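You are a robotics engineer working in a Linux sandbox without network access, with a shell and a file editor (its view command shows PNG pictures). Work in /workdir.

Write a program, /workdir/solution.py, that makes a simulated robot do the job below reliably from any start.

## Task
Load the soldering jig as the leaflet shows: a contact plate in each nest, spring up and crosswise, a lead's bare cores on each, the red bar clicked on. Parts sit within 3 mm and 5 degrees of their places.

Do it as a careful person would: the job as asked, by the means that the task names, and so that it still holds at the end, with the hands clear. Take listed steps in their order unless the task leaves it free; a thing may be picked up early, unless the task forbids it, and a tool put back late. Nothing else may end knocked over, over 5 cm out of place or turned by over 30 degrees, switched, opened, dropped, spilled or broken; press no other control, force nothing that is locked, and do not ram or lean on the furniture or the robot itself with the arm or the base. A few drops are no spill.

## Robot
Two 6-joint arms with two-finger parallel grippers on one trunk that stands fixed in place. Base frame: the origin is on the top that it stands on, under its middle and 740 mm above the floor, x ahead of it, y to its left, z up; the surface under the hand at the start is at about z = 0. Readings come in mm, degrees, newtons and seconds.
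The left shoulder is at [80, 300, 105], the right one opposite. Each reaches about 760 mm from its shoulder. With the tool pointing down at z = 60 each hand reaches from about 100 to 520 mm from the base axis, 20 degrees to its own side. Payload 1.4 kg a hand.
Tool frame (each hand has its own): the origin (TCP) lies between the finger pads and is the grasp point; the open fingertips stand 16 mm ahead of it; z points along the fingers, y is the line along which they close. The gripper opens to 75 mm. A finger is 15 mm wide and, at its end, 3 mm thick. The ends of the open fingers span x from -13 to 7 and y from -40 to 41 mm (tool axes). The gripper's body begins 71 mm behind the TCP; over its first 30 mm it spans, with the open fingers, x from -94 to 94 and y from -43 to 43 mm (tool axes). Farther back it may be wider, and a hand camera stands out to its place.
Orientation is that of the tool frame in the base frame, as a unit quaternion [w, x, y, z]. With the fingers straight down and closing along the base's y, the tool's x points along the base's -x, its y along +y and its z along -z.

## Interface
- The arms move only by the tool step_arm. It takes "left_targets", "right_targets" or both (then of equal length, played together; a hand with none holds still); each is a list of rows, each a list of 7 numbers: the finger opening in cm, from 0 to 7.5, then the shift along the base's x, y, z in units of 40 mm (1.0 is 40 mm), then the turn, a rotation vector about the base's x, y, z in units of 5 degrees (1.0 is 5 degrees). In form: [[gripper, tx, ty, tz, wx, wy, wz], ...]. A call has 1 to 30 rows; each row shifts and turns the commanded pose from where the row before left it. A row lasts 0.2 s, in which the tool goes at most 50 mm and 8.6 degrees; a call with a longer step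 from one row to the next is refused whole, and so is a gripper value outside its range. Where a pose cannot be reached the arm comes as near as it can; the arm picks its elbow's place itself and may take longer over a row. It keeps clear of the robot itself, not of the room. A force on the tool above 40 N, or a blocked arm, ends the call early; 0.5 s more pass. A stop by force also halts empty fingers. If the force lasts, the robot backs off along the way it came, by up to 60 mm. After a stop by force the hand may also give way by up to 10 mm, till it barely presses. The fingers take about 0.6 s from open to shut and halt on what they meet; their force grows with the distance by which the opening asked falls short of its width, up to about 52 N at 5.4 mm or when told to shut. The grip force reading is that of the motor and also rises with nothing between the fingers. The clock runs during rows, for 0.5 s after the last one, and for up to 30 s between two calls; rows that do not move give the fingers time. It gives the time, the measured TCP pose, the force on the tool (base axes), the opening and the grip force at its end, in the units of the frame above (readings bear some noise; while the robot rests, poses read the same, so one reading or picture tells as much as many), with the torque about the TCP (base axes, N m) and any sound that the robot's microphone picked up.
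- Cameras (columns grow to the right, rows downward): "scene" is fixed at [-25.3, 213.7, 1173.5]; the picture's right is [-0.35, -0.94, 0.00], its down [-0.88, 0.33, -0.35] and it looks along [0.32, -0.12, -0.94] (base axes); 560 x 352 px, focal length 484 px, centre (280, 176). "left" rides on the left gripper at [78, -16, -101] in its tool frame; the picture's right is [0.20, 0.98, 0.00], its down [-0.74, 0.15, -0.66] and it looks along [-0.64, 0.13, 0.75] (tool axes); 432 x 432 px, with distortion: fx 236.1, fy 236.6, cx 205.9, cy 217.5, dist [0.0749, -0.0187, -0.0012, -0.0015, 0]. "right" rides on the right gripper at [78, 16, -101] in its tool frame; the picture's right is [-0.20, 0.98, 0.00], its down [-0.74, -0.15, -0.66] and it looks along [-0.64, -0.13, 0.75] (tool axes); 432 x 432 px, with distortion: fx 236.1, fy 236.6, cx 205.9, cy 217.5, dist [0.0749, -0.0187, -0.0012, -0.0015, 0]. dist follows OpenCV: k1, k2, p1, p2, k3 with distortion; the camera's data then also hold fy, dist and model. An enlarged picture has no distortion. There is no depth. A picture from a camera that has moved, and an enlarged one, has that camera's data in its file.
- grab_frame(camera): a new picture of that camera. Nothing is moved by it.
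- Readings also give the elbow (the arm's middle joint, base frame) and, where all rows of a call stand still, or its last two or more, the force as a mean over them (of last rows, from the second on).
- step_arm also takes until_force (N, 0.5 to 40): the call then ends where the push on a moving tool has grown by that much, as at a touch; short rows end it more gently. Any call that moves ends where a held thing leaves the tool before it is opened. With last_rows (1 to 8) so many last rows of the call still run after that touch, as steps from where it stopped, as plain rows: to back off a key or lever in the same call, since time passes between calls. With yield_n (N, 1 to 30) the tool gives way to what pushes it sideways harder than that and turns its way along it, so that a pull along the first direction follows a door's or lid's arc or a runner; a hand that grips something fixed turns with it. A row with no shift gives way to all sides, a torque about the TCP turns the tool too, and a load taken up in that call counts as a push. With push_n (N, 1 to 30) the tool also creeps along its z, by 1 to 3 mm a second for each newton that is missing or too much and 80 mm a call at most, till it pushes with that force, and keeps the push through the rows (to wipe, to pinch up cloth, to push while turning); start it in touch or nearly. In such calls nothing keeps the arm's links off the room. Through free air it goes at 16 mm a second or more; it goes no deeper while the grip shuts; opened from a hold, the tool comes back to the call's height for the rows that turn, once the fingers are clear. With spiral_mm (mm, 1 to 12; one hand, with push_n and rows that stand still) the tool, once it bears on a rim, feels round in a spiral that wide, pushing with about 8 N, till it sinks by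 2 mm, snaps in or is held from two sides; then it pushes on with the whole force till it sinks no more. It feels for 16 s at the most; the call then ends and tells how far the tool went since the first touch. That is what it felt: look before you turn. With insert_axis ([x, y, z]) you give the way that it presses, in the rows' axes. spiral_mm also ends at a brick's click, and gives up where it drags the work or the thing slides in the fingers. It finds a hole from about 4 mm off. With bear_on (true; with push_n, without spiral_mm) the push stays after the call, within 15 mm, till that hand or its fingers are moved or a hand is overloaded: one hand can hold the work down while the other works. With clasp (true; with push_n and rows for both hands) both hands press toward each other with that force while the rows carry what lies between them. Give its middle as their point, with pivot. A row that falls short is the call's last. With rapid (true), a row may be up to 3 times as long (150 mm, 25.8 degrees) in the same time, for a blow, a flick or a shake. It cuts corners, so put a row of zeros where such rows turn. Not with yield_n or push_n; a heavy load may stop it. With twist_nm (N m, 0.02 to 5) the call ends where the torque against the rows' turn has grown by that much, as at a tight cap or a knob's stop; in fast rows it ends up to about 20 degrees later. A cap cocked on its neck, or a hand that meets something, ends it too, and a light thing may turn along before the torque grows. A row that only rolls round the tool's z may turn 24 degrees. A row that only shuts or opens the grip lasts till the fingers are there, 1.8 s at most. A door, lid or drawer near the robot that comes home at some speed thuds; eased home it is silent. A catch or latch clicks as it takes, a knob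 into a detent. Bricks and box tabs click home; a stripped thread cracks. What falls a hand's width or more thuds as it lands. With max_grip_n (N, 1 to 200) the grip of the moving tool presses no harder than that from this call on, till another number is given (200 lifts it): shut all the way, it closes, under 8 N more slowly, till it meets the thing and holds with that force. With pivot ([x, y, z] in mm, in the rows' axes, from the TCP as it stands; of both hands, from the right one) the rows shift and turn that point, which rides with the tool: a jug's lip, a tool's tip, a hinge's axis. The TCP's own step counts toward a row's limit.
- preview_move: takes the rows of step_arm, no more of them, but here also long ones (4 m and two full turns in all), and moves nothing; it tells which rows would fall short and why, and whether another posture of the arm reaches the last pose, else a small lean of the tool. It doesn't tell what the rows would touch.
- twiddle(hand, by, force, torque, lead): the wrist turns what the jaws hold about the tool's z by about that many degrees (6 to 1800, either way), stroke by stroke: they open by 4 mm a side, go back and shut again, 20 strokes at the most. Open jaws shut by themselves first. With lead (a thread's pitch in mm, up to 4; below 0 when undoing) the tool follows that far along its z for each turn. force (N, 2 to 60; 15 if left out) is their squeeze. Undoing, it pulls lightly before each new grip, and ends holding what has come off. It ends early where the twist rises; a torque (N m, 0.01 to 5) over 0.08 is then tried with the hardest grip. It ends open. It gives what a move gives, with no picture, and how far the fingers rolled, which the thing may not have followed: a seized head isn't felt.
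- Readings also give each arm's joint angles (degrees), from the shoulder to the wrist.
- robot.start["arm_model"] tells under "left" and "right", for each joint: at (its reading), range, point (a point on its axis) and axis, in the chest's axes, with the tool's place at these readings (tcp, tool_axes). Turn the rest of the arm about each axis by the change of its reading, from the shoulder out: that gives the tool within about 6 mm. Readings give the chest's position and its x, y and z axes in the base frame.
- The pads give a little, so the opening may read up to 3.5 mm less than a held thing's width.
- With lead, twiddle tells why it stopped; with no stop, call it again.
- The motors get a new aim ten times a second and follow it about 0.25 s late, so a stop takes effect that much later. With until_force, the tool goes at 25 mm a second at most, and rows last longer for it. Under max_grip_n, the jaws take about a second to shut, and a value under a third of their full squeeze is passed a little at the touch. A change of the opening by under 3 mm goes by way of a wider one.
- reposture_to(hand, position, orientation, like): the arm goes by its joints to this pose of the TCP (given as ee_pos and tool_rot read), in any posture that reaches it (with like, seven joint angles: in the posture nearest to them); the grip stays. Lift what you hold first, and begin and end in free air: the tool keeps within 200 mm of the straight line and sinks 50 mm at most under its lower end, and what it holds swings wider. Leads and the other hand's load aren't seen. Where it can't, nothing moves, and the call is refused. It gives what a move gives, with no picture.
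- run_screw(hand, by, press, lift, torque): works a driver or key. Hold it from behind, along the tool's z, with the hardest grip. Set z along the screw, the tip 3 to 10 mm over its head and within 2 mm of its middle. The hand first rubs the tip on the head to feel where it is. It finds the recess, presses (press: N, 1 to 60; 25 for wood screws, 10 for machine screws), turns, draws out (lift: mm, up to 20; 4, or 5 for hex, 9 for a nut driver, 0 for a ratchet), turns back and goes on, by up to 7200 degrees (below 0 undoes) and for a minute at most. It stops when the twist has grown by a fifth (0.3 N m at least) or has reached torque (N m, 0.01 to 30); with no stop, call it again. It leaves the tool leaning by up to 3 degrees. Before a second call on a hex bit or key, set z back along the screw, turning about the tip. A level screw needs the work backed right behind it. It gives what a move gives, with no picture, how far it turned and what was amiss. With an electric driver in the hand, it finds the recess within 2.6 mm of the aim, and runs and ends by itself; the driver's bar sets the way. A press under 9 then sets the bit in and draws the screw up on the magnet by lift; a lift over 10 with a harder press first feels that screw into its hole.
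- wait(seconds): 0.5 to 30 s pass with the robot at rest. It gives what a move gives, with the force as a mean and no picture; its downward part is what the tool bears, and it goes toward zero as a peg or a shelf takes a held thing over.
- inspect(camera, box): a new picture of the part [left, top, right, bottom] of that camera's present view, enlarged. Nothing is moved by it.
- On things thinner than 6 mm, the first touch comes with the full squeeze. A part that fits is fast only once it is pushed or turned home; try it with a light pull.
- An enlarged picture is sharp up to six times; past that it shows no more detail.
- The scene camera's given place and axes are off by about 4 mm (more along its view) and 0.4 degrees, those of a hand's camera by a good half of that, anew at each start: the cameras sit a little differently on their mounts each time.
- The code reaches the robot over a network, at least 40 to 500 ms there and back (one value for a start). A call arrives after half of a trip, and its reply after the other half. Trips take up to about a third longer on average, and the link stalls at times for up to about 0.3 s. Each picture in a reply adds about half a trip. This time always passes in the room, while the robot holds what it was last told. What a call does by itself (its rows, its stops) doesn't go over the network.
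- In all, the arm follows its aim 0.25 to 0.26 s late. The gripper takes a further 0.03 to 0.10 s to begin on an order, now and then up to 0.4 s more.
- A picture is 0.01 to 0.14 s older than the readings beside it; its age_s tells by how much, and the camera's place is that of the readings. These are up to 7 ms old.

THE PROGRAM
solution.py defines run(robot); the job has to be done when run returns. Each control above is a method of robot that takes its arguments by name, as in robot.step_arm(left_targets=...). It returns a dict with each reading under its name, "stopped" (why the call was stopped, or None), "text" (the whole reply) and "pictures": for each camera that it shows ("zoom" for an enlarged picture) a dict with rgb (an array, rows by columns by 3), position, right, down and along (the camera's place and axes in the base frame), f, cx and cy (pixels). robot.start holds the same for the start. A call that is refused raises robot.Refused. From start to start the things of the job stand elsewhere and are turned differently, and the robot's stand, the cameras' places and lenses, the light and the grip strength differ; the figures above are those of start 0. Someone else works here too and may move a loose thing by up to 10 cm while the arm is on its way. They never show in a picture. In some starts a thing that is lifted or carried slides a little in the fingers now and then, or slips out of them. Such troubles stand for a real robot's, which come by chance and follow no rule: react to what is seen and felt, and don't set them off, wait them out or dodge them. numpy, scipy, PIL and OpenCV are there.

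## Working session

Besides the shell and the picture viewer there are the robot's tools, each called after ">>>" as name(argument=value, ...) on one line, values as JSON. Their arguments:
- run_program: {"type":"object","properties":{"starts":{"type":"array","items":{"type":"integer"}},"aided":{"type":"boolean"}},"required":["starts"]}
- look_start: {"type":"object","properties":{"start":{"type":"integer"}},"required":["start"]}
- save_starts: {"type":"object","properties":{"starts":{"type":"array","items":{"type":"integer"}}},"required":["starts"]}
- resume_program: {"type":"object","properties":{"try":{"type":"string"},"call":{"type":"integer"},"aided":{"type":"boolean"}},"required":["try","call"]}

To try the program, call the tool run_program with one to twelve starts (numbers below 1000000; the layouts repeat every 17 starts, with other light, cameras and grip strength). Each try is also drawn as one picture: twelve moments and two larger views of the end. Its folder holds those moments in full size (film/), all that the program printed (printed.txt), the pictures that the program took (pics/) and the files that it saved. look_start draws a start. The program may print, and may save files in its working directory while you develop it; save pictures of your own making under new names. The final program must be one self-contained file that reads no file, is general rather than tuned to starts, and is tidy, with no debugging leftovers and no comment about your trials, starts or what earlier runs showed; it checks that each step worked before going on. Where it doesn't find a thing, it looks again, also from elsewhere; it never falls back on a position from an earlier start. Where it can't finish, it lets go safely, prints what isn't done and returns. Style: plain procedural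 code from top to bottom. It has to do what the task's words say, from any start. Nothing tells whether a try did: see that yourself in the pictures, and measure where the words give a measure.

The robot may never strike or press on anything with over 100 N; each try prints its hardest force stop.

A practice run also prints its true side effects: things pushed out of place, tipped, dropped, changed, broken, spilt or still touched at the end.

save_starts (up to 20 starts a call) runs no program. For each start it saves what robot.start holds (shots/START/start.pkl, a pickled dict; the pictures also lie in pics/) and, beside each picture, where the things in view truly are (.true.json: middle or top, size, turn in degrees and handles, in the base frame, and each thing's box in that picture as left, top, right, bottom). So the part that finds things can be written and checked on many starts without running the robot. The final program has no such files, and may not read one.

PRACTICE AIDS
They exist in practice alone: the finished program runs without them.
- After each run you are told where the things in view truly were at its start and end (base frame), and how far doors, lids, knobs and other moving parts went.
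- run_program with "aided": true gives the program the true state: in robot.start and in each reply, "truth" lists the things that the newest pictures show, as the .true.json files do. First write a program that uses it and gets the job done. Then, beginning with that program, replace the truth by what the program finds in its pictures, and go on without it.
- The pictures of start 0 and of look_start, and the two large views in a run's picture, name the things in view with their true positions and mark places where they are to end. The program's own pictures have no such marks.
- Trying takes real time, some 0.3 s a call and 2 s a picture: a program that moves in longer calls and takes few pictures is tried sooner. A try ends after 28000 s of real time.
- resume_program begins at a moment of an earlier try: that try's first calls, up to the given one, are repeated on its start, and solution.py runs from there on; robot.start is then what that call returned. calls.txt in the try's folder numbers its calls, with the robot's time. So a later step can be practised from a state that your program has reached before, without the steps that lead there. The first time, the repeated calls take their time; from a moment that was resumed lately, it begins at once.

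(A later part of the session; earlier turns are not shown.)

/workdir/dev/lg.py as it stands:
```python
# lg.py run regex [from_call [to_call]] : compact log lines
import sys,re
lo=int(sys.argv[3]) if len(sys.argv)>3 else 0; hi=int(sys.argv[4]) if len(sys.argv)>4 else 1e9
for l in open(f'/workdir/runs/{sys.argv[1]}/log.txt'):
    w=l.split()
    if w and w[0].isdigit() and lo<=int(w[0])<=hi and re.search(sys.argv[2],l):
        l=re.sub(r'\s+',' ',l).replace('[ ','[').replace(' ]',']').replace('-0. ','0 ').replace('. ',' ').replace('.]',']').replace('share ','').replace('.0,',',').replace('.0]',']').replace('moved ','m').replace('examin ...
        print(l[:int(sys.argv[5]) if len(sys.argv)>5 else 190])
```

>>> run_program(starts=[3,8,40,51,52,53,56,60,62,65,67], aided=true)

```text
start 3: the program ran to its end; ended at 1900 s after 708 calls; force stops 0; side effects: jig tin was pushed out of place; jig spool was pushed out of place; picture: runs/024_start3/film.png
truly, at the start (base frame, mm): riveted contact plate middle [487.0, 53.0, 7.0], turned -161.0 degrees; stripped lead middle [341.0, 627.0, 21.0], turned -90.0 degrees; riveted contact plate middle [424.0, -40.0, 7.0], turned -34.0 degrees; stripped lead middle [341.0, 701.0, 5.0], turned 92.0 degrees; riveted contact plate middle [280.0, -87.0, 7.0], turned 145.0 degrees; stripped lead middle [341.0, 533.0, 21.0], turned -90.0 degrees; riveted contact plate middle [393.0, 200.0, 19.0], turned -17.0 degrees; stripped lead middle [341.0, 486.0, 21.0], turned -90.0 degrees; riveted contact plate middle [355.0, 270.0, 19.0], turned -139.0 degrees; stripped lead middle [340.0, 439.0, 21.0], turned -90.0 degrees; clamp bar middle [278.0, -197.0, 14.0], turned 21.0 degrees; lead rack middle [340.0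, 533.0, 11.0], turned -90.0 degrees; shut rosin tin middle [630.0, -260.0, 11.0], turned -65.0 degrees; plate board middle [388.0, -27.0, 9.0], turned -93.0 degrees; plate board middle [320.0, -15.0, 9.0], turned -90.0 degrees; half-used wire spool middle [660.0, -150.0, 14.0], turned 110.0 degrees
truly, at the end (base frame, mm): riveted contact plate middle [495.0, 150.0, 29.0], turned 179.0 degrees; stripped lead middle [364.0, 150.0, 29.0], turned -90.0 degrees; riveted contact plate middle [496.0, 350.0, 29.0], turned -180.0 degrees; stripped lead middle [366.0, 300.0, 27.0], turned -90.0 degrees; riveted contact plate middle [496.0, 251.0, 29.0], turned -180.0 degrees; stripped lead middle [365.0, 250.0, 27.0], turned -90.0 degrees; riveted contact plate middle [496.0, 200.0, 29.0], turned -180.0 degrees; stripped lead middle [366.0, 200.0, 27.0], turned -90.0 degrees; riveted contact plate middle [496.0, 301.0, 29.0], turned 180.0 degrees; stripped lead middle [365.0, 350.0, 27.0], turned -90.0 degrees; clamp bar middle [399.0, 250.0, 45.0], turned -90.0 degrees; lead rack middle [340.0, 533.0, 11.0], turned -90.0 degrees; shut rosin tin middle [615.0, -345.0, 11.0], turned -76.0 degrees
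rail experiment
Traceback (most recent call last):
  File "solution.py", line 1742, in run
    try: _run(robot)
         ~~~~^^^^^^^
  File "solution.py", line 1662, in run
    undone = load_jig(job)
  File "solution.py", line 1635, in load_jig
    if not load(job, kind):
           ~~~~^^^^^^^^^^^
  File "solution.py", line 1731, in load
    r=_load(job,kind)
  File "solution.py", line 1625, in load
    if not (bring(job, thing, thing.kind is kind and len(blocking) < 2) if thing.seen_by
            ~~~~~^^^^^^^^^^^^^^^^^^^^^^^^^^^^^^^^^^^^^^^^^^^^^^^^^^^^^^
  File "solution.py", line 1595, in bring
    if not seen and not examine(job, thing, [arm]):
                        ~~~~~~~^^^^^^^^^^^^^^^^^^^
  File "solution.py", line 1367, in examine
    views = photograph(job, thing, thing.kind.search, arms)
  File "solution.py", line 1356, in photograph
    views.append(look(arm, carry(thing.pose, [way.focus])[0], way.zoom))
                 ~~~~^^^^^^^^^^^^^^^^^^^^^^^^^^^^^^^^^^^^^^^^^^^^^^^^^^
  File "solution.py", line 326, in look
    reply = arm.robot.inspect(camera=arm.side, box=box)
  File "solution.py", line 1682, in f
    if s.t>LIMIT: raise TimeoutError('dev limit')
                  ^^^^^^^^^^^^^^^^^^^^^^^^^^^^^^^
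TimeoutError: dev limit

start 8: the program ran to its end; ended at 1902 s after 759 calls; force stops 0; side effects: none; picture: runs/024_start8/film.png
truly, at the start (base frame, mm): riveted contact plate middle [443.0, 194.0, 19.0], turned 139.0 degrees; stripped lead middle [322.0, 731.0, 5.0], turned -55.0 degrees; stripped lead middle [306.0, 598.0, 21.0], turned -92.0 degrees; riveted contact plate middle [424.0, -227.0, 7.0], turned 72.0 degrees; stripped lead middle [305.0, 551.0, 21.0], turned -92.0 degrees; stripped lead middle [303.0, 504.0, 21.0], turned -92.0 degrees; stripped lead middle [372.0, 285.0, 17.0], turned 180.0 degrees; clamp bar middle [387.0, -145.0, 14.0], turned 10.0 degrees; leaflet middle [640.0, 245.0, 133.0], turned -87.0 degrees; shut rosin tin middle [630.0, -260.0, 11.0], turned -65.0 degrees; lead rack middle [304.0, 551.0, 11.0], turned -92.0 degrees; plate board middle [420.0, -15.0, 9.0], turned -90.0 degrees; plate board middle [320.0, -15.0, 9.0], turned -90.0 degrees; half-used wire spool middle [660.0, -150.0, 14.0], turned 110.0 degrees
truly, at the end (base frame, mm): riveted contact plate middle [496.0, 200.0, 29.0], turned 179.0 degrees; stripped lead middle [366.0, 350.0, 27.0], turned -90.0 degrees; stripped lead middle [366.0, 250.0, 27.0], turned -90.0 degrees; stripped lead middle [366.0, 150.0, 27.0], turned -90.0 degrees; stripped lead middle [366.0, 300.0, 27.0], turned -90.0 degrees; stripped lead middle [366.0, 200.0, 27.0], turned -90.0 degrees; clamp bar middle [387.0, -145.0, 14.0], turned 10.0 degrees; lead rack middle [304.0, 551.0, 11.0], turned -92.0 degrees; shut rosin tin middle [630.0, -260.0, 11.0], turned -65.0 degrees; half-used wire spool middle [660.0, -150.0, 14.0], turned 110.0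 degrees; plate board middle [420.0, -15.0, 9.0], turned -90.0 degrees; plate board middle [320.0, -15.0, 9.0], turned -90.0 degrees
roll experiment
Traceback (most recent call last):
  File "solution.py", line 1742, in run
    try: _run(robot)
         ~~~~^^^^^^^
  File "solution.py", line 1662, in run
    undone = load_jig(job)
  File "solution.py", line 1641, in load_jig
    if not load(job, BAR):
           ~~~~^^^^^^^^^^
  File "solution.py", line 1619, in load
    spot_parts(job, survey(job, RANDOM.uniform(-1, 1)))
                    ~~~~~~^^^^^^^^^^^^^^^^^^^^^^^^^^^^
  File "solution.py", line 982, in survey
    views.append(look(arm))
                 ~~~~^^^^^
  File "solution.py", line 326, in look
    reply = arm.robot.inspect(camera=arm.side, box=box)
  File "solution.py", line 1682, in f
    if s.t>LIMIT: raise TimeoutError('dev limit')
                  ^^^^^^^^^^^^^^^^^^^^^^^^^^^^^^^
TimeoutError: dev limit

start 40: the simulator could not run this start; take another

start 51: the simulator could not run this start; take another

start 52: the program ran to its end; ended at 1768 s after 583 calls; force stops 0; side effects: none; picture: runs/024_start52/film.png
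truly, at the start (base frame, mm): riveted contact plate middle [352.0, 183.0, 19.0], turned -148.0 degrees; stripped lead middle [432.0, 581.0, 5.0], turned -86.0 degrees; riveted contact plate middle [363.0, 91.0, 19.0], turned 86.0 degrees; stripped lead middle [378.0, 490.0, 21.0], turned -95.0 degrees; riveted contact plate middle [319.0, 23.0, 19.0], turned 54.0 degrees; stripped lead middle [374.0, 443.0, 21.0], turned -95.0 degrees; riveted contact plate middle [225.0, -123.0, 7.0], turned 136.0 degrees; stripped lead middle [312.0, 381.0, 21.0], turned 83.0 degrees; riveted contact plate middle [260.0, 27.0, 19.0], turned 155.0 degrees; stripped lead middle [272.0, 324.0, 8.0], turned -87.0 degrees; clamp bar middle [222.0, -201.0, 14.0], turned 180.0 degrees; lead rack middle [373.0, 443.0, 11.0], turned -95.0 degrees; plate board middle [420.0, -115.0, 9.0], turned -90.0 degrees; plate board middle [320.0, -115.0, 9.0], turned -90.0 degrees; shut rosin tin middle [630.0, -360.0, 11.0], turned -65.0 degrees; half-used wire spool middle [660.0, -250.0, 14.0], turned 110.0 degrees
truly, at the end (base frame, mm): riveted contact plate middle [496.0, 151.0, 29.0], turned 180.0 degrees; stripped lead middle [366.0, 200.0, 27.0], turned -90.0 degrees; riveted contact plate middle [496.0, 99.0, 29.0], turned -180.0 degrees; stripped lead middle [366.0, 100.0, 27.0], turned -90.0 degrees; riveted contact plate middle [496.0, 50.0, 29.0], turned 180.0 degrees; stripped lead middle [366.0, 150.0, 27.0], turned -90.0 degrees; riveted contact plate middle [495.0, 250.0, 29.0], turned -180.0 degrees; stripped lead middle [366.0, 50.0, 27.0], turned -90.0 degrees; riveted contact plate middle [496.0, 201.0, 29.0], turned -180.0 degrees; stripped lead middle [366.0, 250.0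, 27.0], turned -90.0 degrees; clamp bar middle [399.0, 150.0, 45.0], turned 90.0 degrees; lead rack middle [117.0, 515.0, 11.0], turned 29.0 degrees; plate board middle [320.0, -115.0, 9.0], turned -90.0 degrees
The jig is loaded and the bar has clicked on.

start 53: the simulator could not run this start; take another

start 56: the simulator could not run this start; take another

start 60: the program ran to its end; ended at 1902 s after 688 calls; force stops 0; side effects: none; picture: runs/024_start60/film.png
truly, at the start (base frame, mm): riveted contact plate middle [402.0, -123.0, 7.0], turned -145.0 degrees; stripped lead middle [357.0, 632.0, 21.0], turned -93.0 degrees; riveted contact plate middle [366.0, 261.0, 19.0], turned 147.0 degrees; stripped lead middle [355.0, 585.0, 21.0], turned -93.0 degrees; riveted contact plate middle [395.0, -30.0, 7.0], turned -92.0 degrees; stripped lead middle [287.0, 765.0, 5.0], turned 49.0 degrees; riveted contact plate middle [463.0, 198.0, 19.0], turned 57.0 degrees; stripped lead middle [350.0, 491.0, 21.0], turned -93.0 degrees; riveted contact plate middle [503.0, 2.0, 7.0], turned 173.0 degrees; stripped lead middle [278.0, 391.0, 16.0], turned 120.0 degrees; clamp bar middle [179.0, -227.0, 14.0], turned -88.0 degrees; leaflet middle [637.0, 275.0, 133.0], turned -91.0 degrees; shut rosin tin middle [630.0, -260.0, 11.0], turned -65.0 degrees; lead rack middle [352.0, 538.0, 11.0], turned -93.0 degrees; plate board middle [424.0, -1.0, 9.0], turned -74.0 degrees; plate board middle [320.0, -15.0, 9.0], turned -90.0 degrees
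truly, at the end (base frame, mm): riveted contact plate middle [496.0, 150.0, 29.0], turned 180.0 degrees; stripped lead middle [366.0, 300.0, 27.0], turned -90.0 degrees; riveted contact plate middle [495.0, 299.0, 29.0], turned -180.0 degrees; stripped lead middle [366.0, 250.0, 27.0], turned -90.0 degrees; riveted contact plate middle [496.0, 201.0, 29.0], turned -180.0 degrees; stripped lead middle [366.0, 200.0, 27.0], turned -90.0 degrees; riveted contact plate middle [495.0, 349.0, 29.0], turned -180.0 degrees; stripped lead middle [366.0, 350.0, 27.0], turned -90.0 degrees; stripped lead middle [366.0, 150.0, 27.0], turned -90.0 degrees; clamp bar middle [399.0, 250.0, 45.0], turned -90.0 degrees; leaflet middle [637.0, 275.0, 133.0], turned -91.0 degrees; plate board middle [424.0, -1.0, 9.0], turned -74.0 degrees; lead rack middle [352.0, 538.0, 11.0], turned -93.0 degrees; plate board middle [320.0, -15.0, 9.0], turned -90.0 degrees
Traceback (most recent call last):
  File "solution.py", line 1742, in run
    try: _run(robot)
         ~~~~^^^^^^^
  File "solution.py", line 1668, in run
    park(job, arm)
    ~~~~^^^^^^^^^^
  File "solution.py", line 773, in park
    travel(job, arm, goal)
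    ~~~~~~^^^^^^^^^^^^^^^^
  File "solution.py", line 765, in travel
    return send(arm, leading(arm, route) + [goal])[1]
           ~~~~^^^^^^^^^^^^^^^^^^^^^^^^^^^^^^^^^^^
  File "solution.py", line 252, in send
    reply = arm.robot.step_arm(**{arm.side + "_targets": rows}, **options)
  File "solution.py", line 1682, in f
    if s.t>LIMIT: raise TimeoutError('dev limit')
                  ^^^^^^^^^^^^^^^^^^^^^^^^^^^^^^^
TimeoutError: dev limit

start 62: the program ran to its end; ended at 1901 s after 689 calls; force stops 0; side effects: none; picture: runs/024_start62/film.png
truly, at the start (base frame, mm): riveted contact plate middle [439.0, -179.0, 7.0], turned -48.0 degrees; riveted contact plate middle [459.0, -81.0, 19.0], turned -63.0 degrees; stripped lead middle [354.0, 393.0, 21.0], turned -87.0 degrees; riveted contact plate middle [184.0, -204.0, 7.0], turned 118.0 degrees; stripped lead middle [357.0, 346.0, 21.0], turned -87.0 degrees; riveted contact plate middle [220.0, -261.0, 7.0], turned 31.0 degrees; stripped lead middle [283.0, 260.0, 19.0], turned -68.0 degrees; riveted contact plate middle [315.0, -203.0, 7.0], turned 114.0 degrees; stripped lead middle [272.0, 50.0, 17.0], turned -4.0 degrees; clamp bar middle [252.0, -407.0, 14.0], turned -167.0 degrees; lead rack middle [356.0, 346.0, 11.0], turned -87.0 degrees; plate board middle [349.0, -246.0, 9.0], turned -93.0 degrees; plate board middle [270.0, -215.0, 9.0], turned -90.0 degrees; half-used wire spool middle [610.0, -350.0, 14.0], turned 110.0 degrees; shut rosin tin middle [580.0, -460.0, 11.0], turned -65.0 degrees; leaflet middle [592.0, 55.0, 133.0], turned -90.0 degrees
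truly, at the end (base frame, mm): riveted contact plate middle [446.0, 149.0, 29.0], turned 180.0 degrees; stripped lead middle [316.0, 50.0, 27.0], turned -90.0 degrees; riveted contact plate middle [445.0, 51.0, 29.0], turned -180.0 degrees; stripped lead middle [316.0, -50.0, 27.0], turned -90.0 degrees; riveted contact plate middle [446.0, 100.0, 29.0], turned -180.0 degrees; stripped lead middle [316.0, 100.0, 27.0], turned -90.0 degrees; riveted contact plate middle [445.0, -50.0, 29.0], turned 180.0 degrees; stripped lead middle [316.0, 0.0, 27.0], turned -90.0 degrees; riveted contact plate middle [446.0, -1.0, 29.0], turned 180.0 degrees; stripped lead middle [316.0, 150.0, 27.0], turned -90.0 degrees; clamp bar middle [252.0, -407.0, 14.0], turned -167.0 degrees; leaflet middle [592.0, 55.0, 133.0], turned -90.0 degrees; plate board middle [349.0, -246.0, 9.0], turned -93.0 degrees; lead rack middle [356.0, 346.0, 11.0], turned -87.0 degrees; plate board middle [270.0, -215.0, 9.0], turned -90.0 degrees; half-used wire spool middle [610.0, -350.0, 14.0], turned 110.0 degrees
Traceback (most recent call last):
  File "solution.py", line 1742, in run
    try: _run(robot)
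         ~~~~^^^^^^^
  File "solution.py", line 1662, in run
    undone = load_jig(job)
  File "solution.py", line 1639, in load_jig
    if not all([confirm(job, thing, 1.4) for thing in parts_of(job, PLATE, True) + parts_of(job, LEAD, True)]):
                ~~~~~~~^^^^^^^^^^^^^^^^^
  File "solution.py", line 1406, in confirm
    views = photograph(job, thing, kind.check, [thing.seen_by]) or photograph(job, thing, kind.check, job.arms)
            ~~~~~~~~~~^^^^^^^^^^^^^^^^^^^^^^^^^^^^^^^^^^^^^^^^^
  File "solution.py", line 1355, in photograph
    align(arm)
    ~~~~~^^^^^
  File "solution.py", line 1720, in align
    r=_align(arm); note('    align',carry(r.pose,[tool_pose(arm)[:3,3]])[0]-tool_pose(arm)[:3,3],difference(r.pose,np.eye(4))[3:].round(2).tolist(),'%.2f/%d'%(r.share,r.edges)); return r
  File "solution.py", line 891, in align
    view = look(arm)
  File "solution.py", line 326, in look
    reply = arm.robot.inspect(camera=arm.side, box=box)
  File "solution.py", line 1682, in f
    if s.t>LIMIT: raise TimeoutError('dev limit')
                  ^^^^^^^^^^^^^^^^^^^^^^^^^^^^^^^
TimeoutError: dev limit

start 65: the program did not end by itself; ended at 193 s after 112 calls; force stops 0; side effects: none; picture: runs/024_start65/film.png
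truly, at the start (base frame, mm): riveted contact plate middle [305.0, -98.0, 7.0], turned -92.0 degrees; stripped lead middle [409.0, 752.0, 5.0], turned -50.0 degrees; riveted contact plate middle [384.0, 162.0, 19.0], turned -69.0 degrees; stripped lead middle [414.0, 621.0, 21.0], turned -89.0 degrees; riveted contact plate middle [255.0, -100.0, 7.0], turned 94.0 degrees; stripped lead middle [415.0, 574.0, 21.0], turned -89.0 degrees; riveted contact plate middle [253.0, 141.0, 19.0], turned -139.0 degrees; stripped lead middle [416.0, 527.0, 21.0], turned -89.0 degrees; riveted contact plate middle [355.0, 62.0, 7.0], turned -176.0 degrees; stripped lead middle [313.0, 302.0, 17.0], turned 0.0 degrees; clamp bar middle [390.0, -212.0, 14.0], turned -5.0 degrees; lead rack middle [414.0, 574.0, 11.0], turned -89.0 degrees; shut rosin tin middle [630.0, -260.0, 11.0], turned -65.0 degrees; plate board middle [420.0, -15.0, 9.0], turned -90.0 degrees; plate board middle [320.0, -15.0, 9.0], turned -90.0 degrees; half-used wire spool middle [660.0, -150.0, 14.0], turned 110.0 degrees
truly, at the end (base frame, mm): stripped lead middle [409.0, 752.0, 5.0], turned -50.0 degrees; riveted contact plate middle [384.0, 162.0, 19.0], turned -69.0 degrees; stripped lead middle [414.0, 621.0, 21.0], turned -89.0 degrees; stripped lead middle [415.0, 574.0, 21.0], turned -89.0 degrees; riveted contact plate middle [253.0, 141.0, 19.0], turned -139.0 degrees; stripped lead middle [416.0, 527.0, 21.0], turned -89.0 degrees; riveted contact plate middle [355.0, 62.0, 7.0], turned -176.0 degrees; stripped lead middle [313.0, 302.0, 17.0], turned 0.0 degrees; clamp bar middle [390.0, -212.0, 14.0], turned -5.0 degrees; plate board middle [320.0, -15.0, 9.0], turned -90.0 degrees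; plate board middle [420.0, -15.0, 9.0], turned -90.0 degrees; lead rack middle [414.0, 574.0, 11.0], turned -89.0 degrees; leaflet middle [644.0, 255.0, 133.0], turned -89.0 degrees; half-used wire spool middle [660.0, -150.0, 14.0], turned 110.0 degrees

start 67: the simulator could not run this start; take another
```

```bash
cd /workdir; free -m; nproc; dmesg 2>/dev/null | tail -5; ls runs | grep 024; cat runs/024_start65/printed.txt | tail -5; tail -3 runs/024_start65/log.txt | cut -c1-200; for s in 3 8 52 60 62; do echo == $s; python3 - <<E
import re
L=[l.split() for l in open('/workdir/runs/024_start$s/calls.txt')]
t=[float(l[1]) for l in L if len(l)>2 and l[0].isdigit()]
d=[b-a for a,b in zip(t,t[1:])]
print(len(t),t[-1],'gaps>8s',sum(x>8 for x in d),round(sum(x for x in d if x>8)), 'max',max(d))
E
done
```

```text
               total        used        free      shared  buff/cache   available
Mem:            3987         444        3335          13         474        3542
Swap:              0           0           0
2
024_start3
024_start40
024_start51
024_start52
024_start53
024_start56
024_start60
024_start62
024_start65
024_start67
024_start8
58 111   jig right 0.51 413 [ 4.7  4.3  6.8  0.5 -0.6 -0.2]
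58 111   jig right 0.49 365 [-3.   0.4 -0.8 -0.1  0.1  0.2]
58 111   jig right 0.50 327 [ 0.2 -0.4 -2.2 -0.1  0.1 -0.1]
== 3
708 1900.3 gaps>8s 25 308 max 26.400000000000006
== 8
759 1902.1 gaps>8s 19 238 max 34.30000000000001
== 52
583 1768.1 gaps>8s 24 313 max 27.50000000000003
== 60
688 1901.5 gaps>8s 27 382 max 27.80000000000001
== 62
689 1901.2 gaps>8s 34 469 max 32.599999999999994
```

```bash
cd /workdir && python3 dev/lg.py 024_start3 'plan|!|confirm|CLICK|LOADED|spotted|left \[|fingers' 0 6000 150 | cut -c1-150 | tail -62
```

```text
435 1131 left [0.5 0.1 -1.7 0.2 0.4 -0.2] 
438 1141 cf lead #77 at [-94.4 1.6 27.2] yaw -0 tilt 1 m[-0.1 1.6 -0.3 -0.6 0.4 -0.1] 0.39/73 TRUE [365, 250, 27] y-90.0 t0 
438 1141 LOADED 
441 1147 cf plate #78 at [118.3 1.2 22.1] yaw -180 tilt 0 m[0 1.2 0.1 -0.2 -0.1 0.1] 0.59/126 TRUE [496, 251, 29] y-180.0 t0 
444 1153 cf plate #79 at [117.5 -99.4 22.2] yaw 180 tilt 0 m[-0.8 0.6 0.2 -0.2 0 -0.4] 0.60/125 TRUE [495, 150, 29] y180.0 t0 
447 1159 cf plate #80 at [118.7 100.2 22.4] yaw -180 tilt 0 m[0.4 0.2 0.4 0.2 0.1 0] 0.61/122 TRUE [496, 350, 29] y-180.0 t0 
450 1165 cf plate #81 at [118.6 51.1 22] yaw 180 tilt 0 m[0.3 1.1 0 -0.1 0 -0.1] 0.62/125 TRUE [496, 300, 29] y180.0 t0 
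453 1170 cf plate #82 at [118.8 -49.9 22.5] yaw -180 tilt 0 m[0.5 0.1 0.5 0.4 0.1 0.2] 0.59/125 TRUE [496, 200, 29] y-180.0 t0 
456 1176 cf lead #83 at [-92.9 52.2 28.8] yaw -0 tilt 119 m[-0.1 2.2 1.3 118.5 0.1 -0.9] 0.36/69 TRUE [362, 300, 29] y-90.0 t1 
459 1182 cf lead #84 at [-97.3 52.5 28.5] yaw -0 tilt 10 m[-4.5 2.5 1 9.6 0.6 -0.5] 0.46/73 TRUE [362, 300, 29] y-90.0 t1 
462 1188 cf lead #85 at [-93.5 101.3 26.8] yaw 0 tilt 9 m[-0.7 1.3 -0.7 8.8 0.1 -0] 0.46/70 TRUE [365, 350, 27] y-90.0 t0 
465 1198 cf lead #86 at [-97.6 -52.9 28.9] yaw 0 tilt 1 m[-4.8 -2.9 1.4 -0.8 0.8 0.3] 0.55/75 TRUE [360, 200, 29] y-90.0 t1 
468 1204 cf lead #87 at [-94.7 -102.4 28.4] yaw 0 tilt 1 m[-1.9 -2.4 0.9 0.1 0.5 0.4] 0.62/72 TRUE [364, 150, 29] y-90.0 t1 
471 1210 cf lead #88 at [-94.3 -1.8 27.4] yaw 0 tilt 1 m[-1.5 -1.8 -0.1 -0.7 0.1 0.1] 0.50/74 TRUE [365, 250, 27] y-90.0 t0 
476 1225 plan bar right None 6.90 [-192.3 -242.3 0] tilt 0 [0.5 0 28.5 0 0 0] 28 
489 1265 left [1.5 -1.3 0.3 -0.3 0.5 0.1] 
489 1265 plan bar left 0 1.04 [21.8 0 31.7] tilt 0 [-0.5 0 28.5 0 0 180] 28 
518 1363 left [-0.4 0.3 0.8 -0.3 -1.2 0.1] 
523 1377 ! None ['heard: snap'] snap 
524 1379 ! None ['heard: pop'] pop 
525 1383 CLICKED ['snap', 'pop'] 
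525 1383 plan bar left None 6.91 [-196.7 227.5 0] tilt 0 [-0.5 0 28.5 0 0 180] 28 
530 1405 ! None ['heard: snap'] snap 
531 1407 ! None ['heard: pop'] pop 
538 1425 left [-2.7 -3.8 0.9 -0.5 0.1 -0.1] 
538 1425 plan lead left 0 4.36 [-92.8 -50 27.5] tilt 0 [48.6 -0.1 11.3 0.4 10 0] 16 
559 1480 left [0.5 0.4 -1.7 0.4 0.5 -0.2] 
562 1488 cf lead #109 at [-91.9 -51.2 27.5] yaw 0 tilt 1 m[0.9 -1.2 0 0.7 0.1 0.1] 0.55/68 TRUE [366, 200, 27] y-90.0 t0 
562 1488 LOADED 
565 1498 cf plate #110 at [118.4 1.1 22.2] yaw -180 tilt 0 m[0.1 1.1 0.2 -0.2 -0.1 0.1] 0.59/125 TRUE [496, 251, 29] y-180.0 t0 
568 1507 cf plate #111 at [118.4 -99.4 22.2] yaw 179 tilt 1 m[0.1 0.6 0.2 -0.2 -0.7 -0.9] 0.44/109 TRUE [495, 150, 29] y179.0 t0 
571 1514 cf plate #112 at [119.5 99.4 22.1] yaw -180 tilt 1 m[1.2 -0.6 0.1 0.4 -0.5 0.3] 0.52/106 TRUE [496, 350, 29] y-180.0 t0 
574 1520 cf plate #113 at [119.9 50.4 22.1] yaw 180 tilt 1 m[1.6 0.4 0.1 0.2 -0.8 -0.1] 0.48/104 TRUE [496, 301, 29] y180.0 t0 
577 1528 cf plate #114 at [119.4 -49.9 22.3] yaw 180 tilt 0 m[1.1 0.1 0.3 0 -0.5 -0.2] 0.46/109 TRUE [496, 200, 29] y-180.0 t0 
580 1536 cf lead #115 at [-93 52.1 28.8] yaw -0 tilt 119 m[-0.2 2.1 1.3 119 0.1 -0.7] 0.33/69 TRUE [361, 300, 29] y-90.0 t1 
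583 1543 cf lead #116 at [-98.5 52.3 28.7] yaw -0 tilt 2 m[-5.7 2.3 1.2 1.8 0.8 -0.3] 0.49/76 TRUE [361, 300, 29] y-90.0 t1 
586 1551 cf lead #117 at [-93.6 101.1 26.7] yaw 0 tilt 10 m[-0.8 1.1 -0.8 10.2 0.1 0] 0.44/70 TRUE [365, 350, 27] y-90.0 t0 
589 1563 cf lead #118 at [-92.5 -51.6 27.6] yaw 0 tilt 1 m[0.3 -1.6 0.1 0.7 0.2 0.1] 0.54/73 TRUE [366, 200, 27] y-90.0 t0 
592 1570 cf lead #119 at [-94.8 -102.3 28.4] yaw 0 tilt 1 m[-2 -2.3 0.9 -0.2 0.5 0.4] 0.63/71 TRUE [364, 150, 29] y-90.0 t1 
595 1578 cf lead #120 at [-94.5 -1.3 28] yaw 0 tilt 2 m[-1.7 -1.3 0.5 1.6 0.2 0.1] 0.55/70 TRUE [365, 250, 27] y-90.0 t0 
595 1578 plan lead left 0 2.94 [-92.8 50 27.5] tilt 0 [58.6 0.2 11.3 -0.9 10 -0.1] 16 
621 1654 left [0.1 -0.2 0.1 0.1 0.4 0.1] 
624 1662 cf lead #126 at [-92.4 48.5 27.9] yaw 0 tilt 0 m[0.4 -1.5 0.4 0.2 0.2 0.1] 0.56/70 TRUE [366, 300, 27] y-90.0 t0 
624 1662 LOADED 
627 1672 cf plate #127 at [118.3 0.2 21.8] yaw -180 tilt 0 m[0 0.2 -0.2 0 0.3 0] 0.62/125 TRUE [496, 251, 29] y-180.0 t0 
630 1678 cf plate #128 at [117.5 -99.8 22.8] yaw 179 tilt 0 m[-0.8 0.2 0.8 -0.2 0.2 -0.6] 0.52/126 TRUE [495, 150, 29] y179.0 t0 
633 1684 cf plate #129 at [118.8 99.4 22.1] yaw -180 tilt 0 m[0.5 -0.6 0.1 -0.3 0.3 0.1] 0.63/125 TRUE [496, 350, 29] y-180.0 t0 
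636 1690 cf plate #130 at [118.8 50.2 22.2] yaw 180 tilt 0 m[0.5 0.2 0.2 0.1 0.2 -0.2] 0.61/123 TRUE [496, 301, 29] y180.0 t0 
639 1697 cf plate #131 at [118.6 -50.8 21.8] yaw -180 tilt 0 m[0.3 -0.8 -0.2 0 0 0.2] 0.57/125 TRUE [496, 200, 29] y-180.0 t0 
642 1708 cf lead #132 at [-91.7 50.7 28.2] yaw -0 tilt 3 m[1.1 0.7 0.7 2.6 0.7 -0.2] 0.41/67 TRUE [366, 300, 27] y-90.0 t0 
645 1715 cf lead #133 at [-94.3 100.9 27.6] yaw -0 tilt 5 m[-1.5 0.9 0.1 4.7 0.2 -0.1] 0.43/64 TRUE [365, 350, 27] y-90.0 t0 
648 1723 cf lead #134 at [-92.8 -48.2 27.4] yaw -0 tilt 6 m[0 1.8 -0.1 5.9 0.4 -0.2] 0.44/67 TRUE [366, 200, 27] y-90.0 t0 
651 1735 cf lead #135 at [-95.3 -101.8 29.1] yaw 0 tilt 1 m[-2.5 -1.8 1.6 0.8 0.7 0.3] 0.60/72 TRUE [364, 150, 29] y-90.0 t1 
654 1743 cf lead #136 at [-94.6 -102.5 28.5] yaw 0 tilt 1 m[-1.8 -2.5 1 -0.3 0.5 0.4] 0.63/72 TRUE [364, 150, 29] y-90.0 t1 
657 1750 cf lead #137 at [-94.4 -1.5 27.7] yaw 0 tilt 0 m[-1.6 -1.5 0.2 -0.1 0.2 0.1] 0.51/70 TRUE [365, 250, 27] y-90.0 t0 
657 1750 plan bar left 0 0.97 [21.8 0 31.7] tilt 0 [-0.5 0 28.5 0 0 180] 28 
683 1828 left [-0.4 0.7 -0.8 -1 -1.8 0.4] 
688 1843 ! None ['heard: snap'] snap 
689 1844 ! None ['heard: pop'] pop 
690 1848 CLICKED ['snap', 'pop'] 
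690 1848 plan bar left None 6.88 [-173.8 231.5 0] tilt 0 [-0.5 0 28.5 0 0 180] 28 
701 1876 left [-0.6 -1.7 0.2 0 0.3 -0] 
```

```bash
cd /workdir; python3 dev/lg.py 024_start3 'plan|!|confirm lead|spotted|fingers|examine' 0 440 170 | cut -c1-170 | head -48; ls runs/024_start3/film
```

```text
6 7 fingers left 0.58 [3.3 0.8 -4.6 0.1 0 -0.1] 
12 14 fingers right 0.50 [-2.4 -0.9 1.8 -0.1 0 0.1] 
120 214 spotted b[-98 -448 12]0.59 l[-32 454 4]0.91 l[-38 190 20]0.76 l[-38 238 20]0.74 l[-36 380 20]0.71 l[-36 286 20]0.70 l[-38 440 20]0.60 p[-100 -338 4]0.62 p[108 -19
122 216 ex plate #0 at [-99.2 -340.5 -0.2] yaw 144 tilt 0 m[0.8 -2.5 -2.7 0.2 0.3 144.5] 0.60/118 
122 216 plan plate left 2 1.82 [118.3 0 22] tilt 0 [-3 -1.6 22.6 7.9 -7.9 89.8] 12 
125 249 ex plate #1 at [-96.6 -336.7 0.8] yaw 145 tilt 1 m[2.6 3.8 1 -0.4 0.5 0.2] 0.66/124 
148 315 ex plate #8 at [109.6 -200.5 0.2] yaw -161 tilt 0 m[1.6 -2.5 -2.3 -0.7 0.1 -161] 0.55/124 
148 315 plan plate left 0 2.45 [118.3 -100 22] tilt 0 [-3 -3.6 22.9 15.7 -15.7 89] 12 
180 398 ex plate #16 at [47 -291.3 1.4] yaw -34 tilt 0 m[1 0.7 -1.1 -0.2 -0.1 -34.1] 0.51/112 
180 398 plan plate left 2 3.96 [118.3 100 22] tilt 0 [-3 2.6 22.4 -7.9 7.9 89.8] 12 
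204 471 ex plate #23 at [-21.1 19.5 12.8] yaw -139 tilt 1 m[0.9 -0.5 2.3 -0.3 0.8 -138.8] 0.66/125 
204 471 plan plate left 1 1.34 [118.3 50 22] tilt 0 [-3 0.5 21.8 0 0 90] 12 
234 551 ex plate #30 at [16.7 -50.9 11.5] yaw -17 tilt 2 m[-1.3 -0.9 1 -1.7 -0.1 -17.4] 0.43/122 
234 551 plan plate left 0 1.32 [118.3 -50 22] tilt 0 [-3 -0.5 21.8 0 0 -90] 12 
273 657 ex lead #39 at [44.9 455.4 7.8] yaw -177 tilt 0 m[158.8 5.7 3.8 -0.2 -0.1 179.8] 0.73/332 TRUE [341, 701, 5] y92.0 t1 
273 657 plan lead left None 28.56 [10.9 -367.8 6.5] tilt 1 [115.6 0 11.8 -31.3 0.1 -177.3] 16 
288 721 plan lead left 3 3.17 [-95.3 50 27.5] tilt 0 [58.6 0.1 11.3 -0.5 10 -0] 16 
318 807 cf lead #49 at [-98.4 52.2 29.1] yaw -0 tilt 8 m[-3.1 2.2 1.6 8 0.7 -0.5] 0.49/72 TRUE [362, 300, 29] y-90.0 t1 
322 817 ex lead #50 at [-118.5 190.2 23.4] yaw 0 tilt 1 m[1.5 0.2 3.4 0.1 0.7 0] 0.83/334 TRUE [340, 439, 21] y-90.0 t0 
322 817 plan lead left 3 2.10 [-92.8 100 27.5] tilt 0 [58.6 0 11.3 0 10 -0] 16 
347 884 cf lead #56 at [-94.1 101 27.6] yaw -0 tilt 4 m[-1.3 1 0.1 4.3 0.2 -0.1] 0.44/64 TRUE [365, 350, 27] y-90.0 t0 
351 895 ex lead #57 at [-119.3 238.1 22.9] yaw 0 tilt 1 m[0.7 0.1 2.9 0.1 0.9 0.1] 0.89/336 TRUE [341, 486, 21] y-90.0 t0 
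351 895 plan lead left 1 2.56 [-96.3 -50 27.5] tilt 0 [58.6 0 11.3 0 10 -0] 16 
376 967 cf lead #63 at [-99.1 -52.2 29.9] yaw 0 tilt 1 m[-2.8 -2.2 2.4 0.1 0.9 0.3] 0.47/72 TRUE [360, 200, 29] y-90.0 t1 
380 981 ex lead #64 at [-118.6 379.3 23] yaw 0 tilt 1 m[-0.6 -0.7 3 0.1 0.8 0.1] 0.87/336 TRUE [341, 627, 21] y-90.0 t0 
380 981 plan lead left 0 4.92 [-92.8 -100 27.5] tilt 0 [56.5 0 10.7 0 0 0] 16 
407 1056 cf lead #70 at [-93.8 -102.4 28.2] yaw 0 tilt 1 m[-1 -2.4 0.7 -1.2 0.5 0.3] 0.67/69 TRUE [364, 150, 29] y-90.0 t1 
411 1070 ex lead #71 at [-120.5 286.1 22.3] yaw -0 tilt 0 m[-2.5 0.1 2.3 0.1 0.4 -0.1] 0.85/332 TRUE [341, 533, 21] y-90.0 t0 
411 1070 plan lead left 0 5.63 [-94.3 0 27.5] tilt 0 [46.5 0 10.7 -0.1 0 -0] 16 
438 1141 cf lead #77 at [-94.4 1.6 27.2] yaw -0 tilt 1 m[-0.1 1.6 -0.3 -0.6 0.4 -0.1] 0.39/73 TRUE [365, 250, 27] y-90.0 t0 
00_0s.png
01_38s.png
02_104s.png
03_154s.png
04_297s.png
05_416s.png
06_653s.png
07_907s.png
08_1124s.png
09_1316s.png
10_1633s.png
11_1900s.png
```

View /workdir/runs/024_start3/film.png

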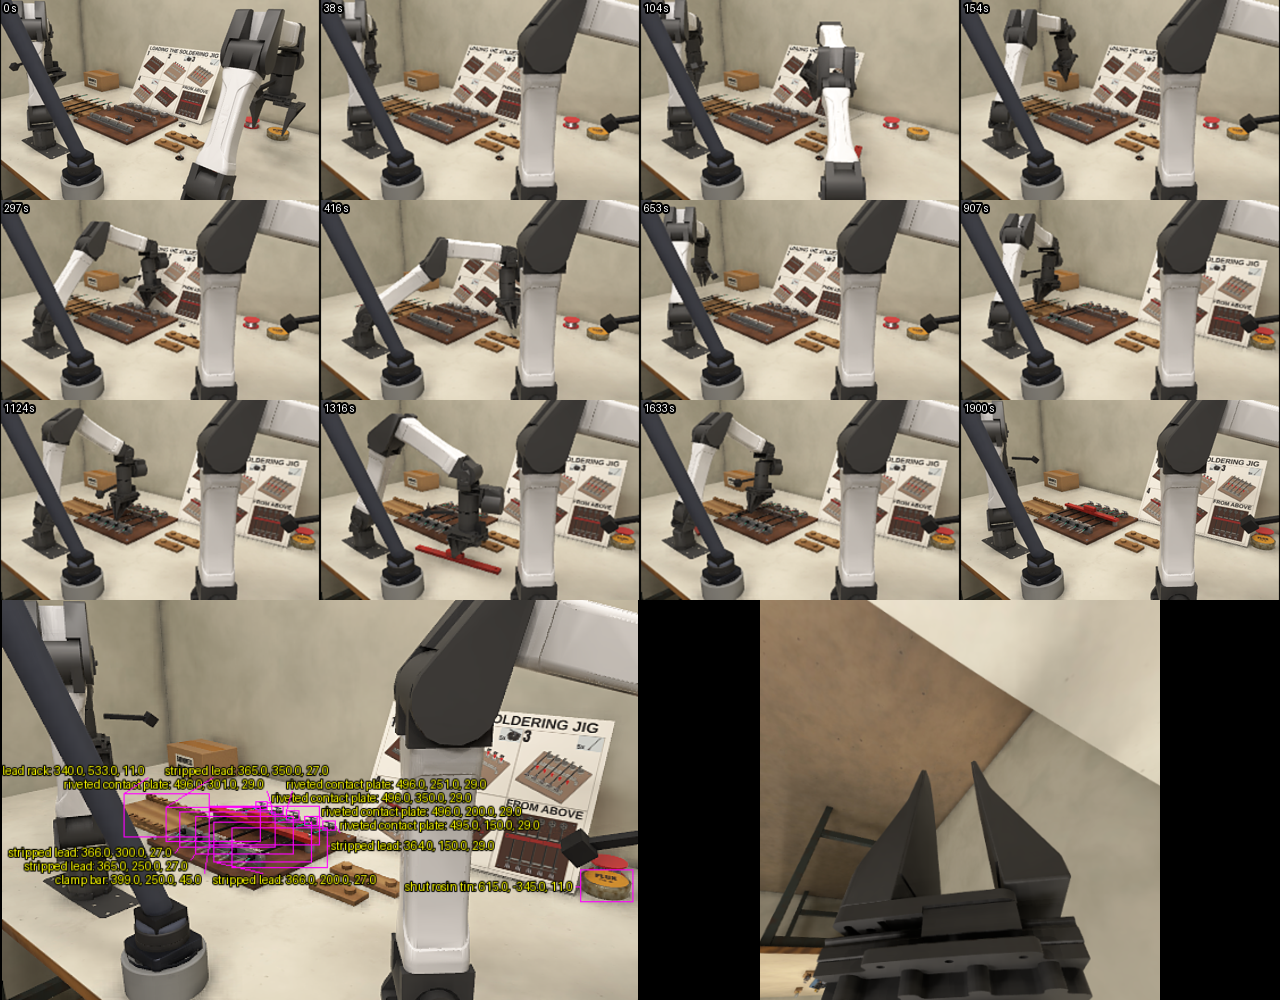

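```bash
cd /workdir && python3 dev/lg.py 024_start3 '.' 273 290 200 | cut -c1-200; sed -n 273,290p runs/024_start3/calls.txt | tr '\n' ';'; echo; python3 dev/lg.py 024_start52 'plan|!|spotted|examine lead|lifted|shut|left \[' 230 6000 170 | cut -c1-170 | head -60
```

```text
273 657 ex lead #39 at [44.9 455.4 7.8] yaw -177 tilt 0 m[158.8 5.7 3.8 -0.2 -0.1 179.8] 0.73/332 TRUE [341, 701, 5] y92.0 t1 
273 657 checkpoint 
273 657 plan lead left None 28.56 [10.9 -367.8 6.5] tilt 1 [115.6 0 11.8 -31.3 0.1 -177.3] 16 
275 680 sight lead #40 at [45.8 455.1 7.6] yaw -178 tilt 0 m[0.9 -0.3 -0.2 0 0 -0.7] 0.50/78 TRUE [341, 701, 5] y92.0 t1 
276 686 at grasp [1.8 1.9 3.3] [1.1 0.7 0.5] 
277 689 at grasp [0.1 1.4 1.9] [0.4 0.9 -0.6] 
278 693 at grasp [0 1 0.8] [0 -0.2 -0.9] 
279 695 shut 4.90 
280 697 lifted 4.90 [-0.2 -0.8 -1.6] 
281 697 sight lead #41 at [45.2 452.1 29.7] yaw -178 tilt 0 m[0.1 0.2 -0.2 0 -0.1 0.2] 0.64/40 TRUE [340, 699, 27] y92.0 t1 
283 707 sight lead #42 at [12.3 -368.6 47.3] yaw -169 tilt 2 m[2.1 0.7 2.4 0.1 -0.6 0.1] 0.69/43 TRUE [305, -135, 40] y100.0 t2 
288 721 sight lead #43 at [10.3 -369.9 5.8] yaw -170 tilt 1 m[0.1 -0.7 -0.8 -0.1 0.4 -0.6] 0.52/81 TRUE [304, -135, 5] y100.0 t1 
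288 721 left [-0.6 -2.1 -0.7 -0.7 0.3 -0.6] 
288 721 checkpoint 
288 721 plan lead left 3 3.17 [-95.3 50 27.5] tilt 0 [58.6 0.1 11.3 -0.5 10 -0] 16 
290 734 sight lead #44 at [7 -372 6.2] yaw -170 tilt 1 m[-3.3 -2.1 0.4 0 0 -0] 0.63/86 TRUE [304, -135, 5] y100.0 t1 
273 657.9 s inspect;274 679.7 s step_arm;275 680.6 s inspect;276 685.6 s step_arm;277 689.2 s step_arm;278 692.8 s step_arm;279 695.0 s step_arm;280 697.1 s step_arm;281 698.2 s inspect;282 706.6 s step_arm;283 707.7 s inspect;284 712.8 s step_arm;285 716.5 s step_arm;286 718.7 s step_arm;287 720.6 s step_arm;288 721.7 s inspect;289 733.7 s step_arm;290 734.8 s inspect;
231 647 left [-0.6 -0.8 0.5 0.3 0.2 -0.3] 
231 647 plan plate left 0 4.02 [118.3 -100 22] tilt 0 [-3 -4.6 22.5 15.7 15.7 -89] 12 
235 667 shut 0.80 
236 669 lifted 0.80 [-0.6 0.5 -1.6] 
249 699 left [0 0.2 0.8 -0.1 0.2 -0.4] 
256 719 ex lead #40 at [-96.5 85.9 26] yaw -90 tilt 0 m[-2.5 161.9 -2 0 -0.1 -180] 0.17/334 TRUE [272, 324, 8] y-87.0 t1 
260 733 ex lead #41 at [-97.2 -90 27.8] yaw 90 tilt 90 m[-3.2 -14 -0.2 0.6 -89.9 -0.2] 0.16/334 TRUE [272, 324, 8] y-87.0 t1 
264 746 ex lead #42 at [-186.3 170.4 8.5] yaw 2 tilt 0 m[3.6 -1.3 4.5 0 0.4 -0.8] 1.07/334 TRUE [272, 324, 8] y-87.0 t1 
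264 746 plan lead left 4 1.67 [-92.8 100 27.5] tilt 0 [58.6 0 11.3 0 10 0] 16 
269 774 shut 5.20 
270 776 lifted 5.20 [-0.3 -1.3 -1.3] 
285 812 left [0 0.6 0 -0.1 0.3 0] 
292 834 ex lead #49 at [-28 426.2 8.7] yaw 5 tilt 2 m[-12.1 -3.5 4.7 0.1 1.8 1.7] 1.05/336 TRUE [432, 581, 5] y-86.0 t1 
292 834 plan lead left 3 5.20 [-92.8 50 27.5] tilt 0 [44.4 0 11.5 -0.2 -10 0] 16 
296 853 shut 4.70 
297 855 lifted 4.70 [-0.8 -1.4 -1.1] 
316 906 left [1.1 0.5 -0.6 0 0.4 -0.3] 
323 930 ex lead #56 at [-84.8 301.3 23.9] yaw -5 tilt 1 m[-162.3 15.9 3.9 -1.8 0.4 -178.7] 1.04/336 TRUE [374, 443, 21] y-95.0 t0 
323 930 plan lead left 2 2.64 [-92.8 0 27.5] tilt 0 [58.6 0 11.3 -0.1 10 -0] 16 
328 954 shut 4.90 
329 956 lifted 4.90 [-2 -0.3 -2.1] 
346 1001 left [0.1 0.3 0.3 -0.3 0 0.1] 
353 1028 ex lead #63 at [-81.6 348.7 21.9] yaw -5 tilt 1 m[-161.1 15.3 1.9 -0.8 0.2 -178.9] 1.07/332 TRUE [378, 490, 21] y-95.0 t0 
353 1028 plan lead left 1 3.63 [-92.8 -50 27.5] tilt 0 [58.6 0 11.3 0 10 -0] 16 
357 1051 shut 5.00 
358 1053 lifted 5.00 [-0.4 -0.5 -1.7] 
375 1098 left [-0.1 -0.1 0.7 0 0.4 -0.1] 
382 1123 ex lead #70 at [17 221.5 21.9] yaw 174 tilt 0 m[-0.5 -1.9 1.9 0 0.1 -0.2] 1.01/334 TRUE [312, 380, 21] y84.0 t1 
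382 1123 plan lead left None 13.32 [-217.6 429.5 6.5] tilt 1 [111.5 0 10.7 0 0 180] 16 
386 1150 shut 5.30 
387 1153 lifted 5.30 [0 -0.9 -1.9] 
395 1176 left [1.5 -0.9 0.6 0.5 -2 -0.4] 
395 1176 plan lead left 0 2.46 [-92.8 -100 27.5] tilt 0 [58.6 0.4 11.3 -2 10 -0.2] 16 
399 1197 shut 5.20 
400 1200 lifted 5.20 [-1.4 -0.4 -3.4] 
433 1293 left [0.1 0.3 0.6 0.3 0.6 -0] 
471 1407 plan bar right None 7.36 [-220.1 -162.4 0] tilt 0 [0.5 0 28.5 0 0 0] 28 
475 1428 shut 15.70 
476 1430 lifted 15.70 [-1.1 -0.3 -4.9] 
478 1435 ! stopped in row 8 (right hand): the held thing left the tool; the commanded pose is now the measured one [] None 
481 1440 left [71.9 -123.9 24.6 10 -2.4 -63.7] 
541 1601 spotted b[-116 -342 12]0.61 p[-96 74 28]0.48 p[-100 -78 28]0.48 
545 1622 plan bar left 0 7.71 [21.8 0 31.7] tilt 0 [-4.6 0 29.2 -31.3 0 177.3] 28 
555 1669 shut 15.50 
556 1672 lifted 15.50 [-1 6.1 -2.3] 
575 1730 left [0.1 -0.2 2.7 0.1 -0.1 -0.1] 
580 1755 ! None ['heard: snap'] snap 
```

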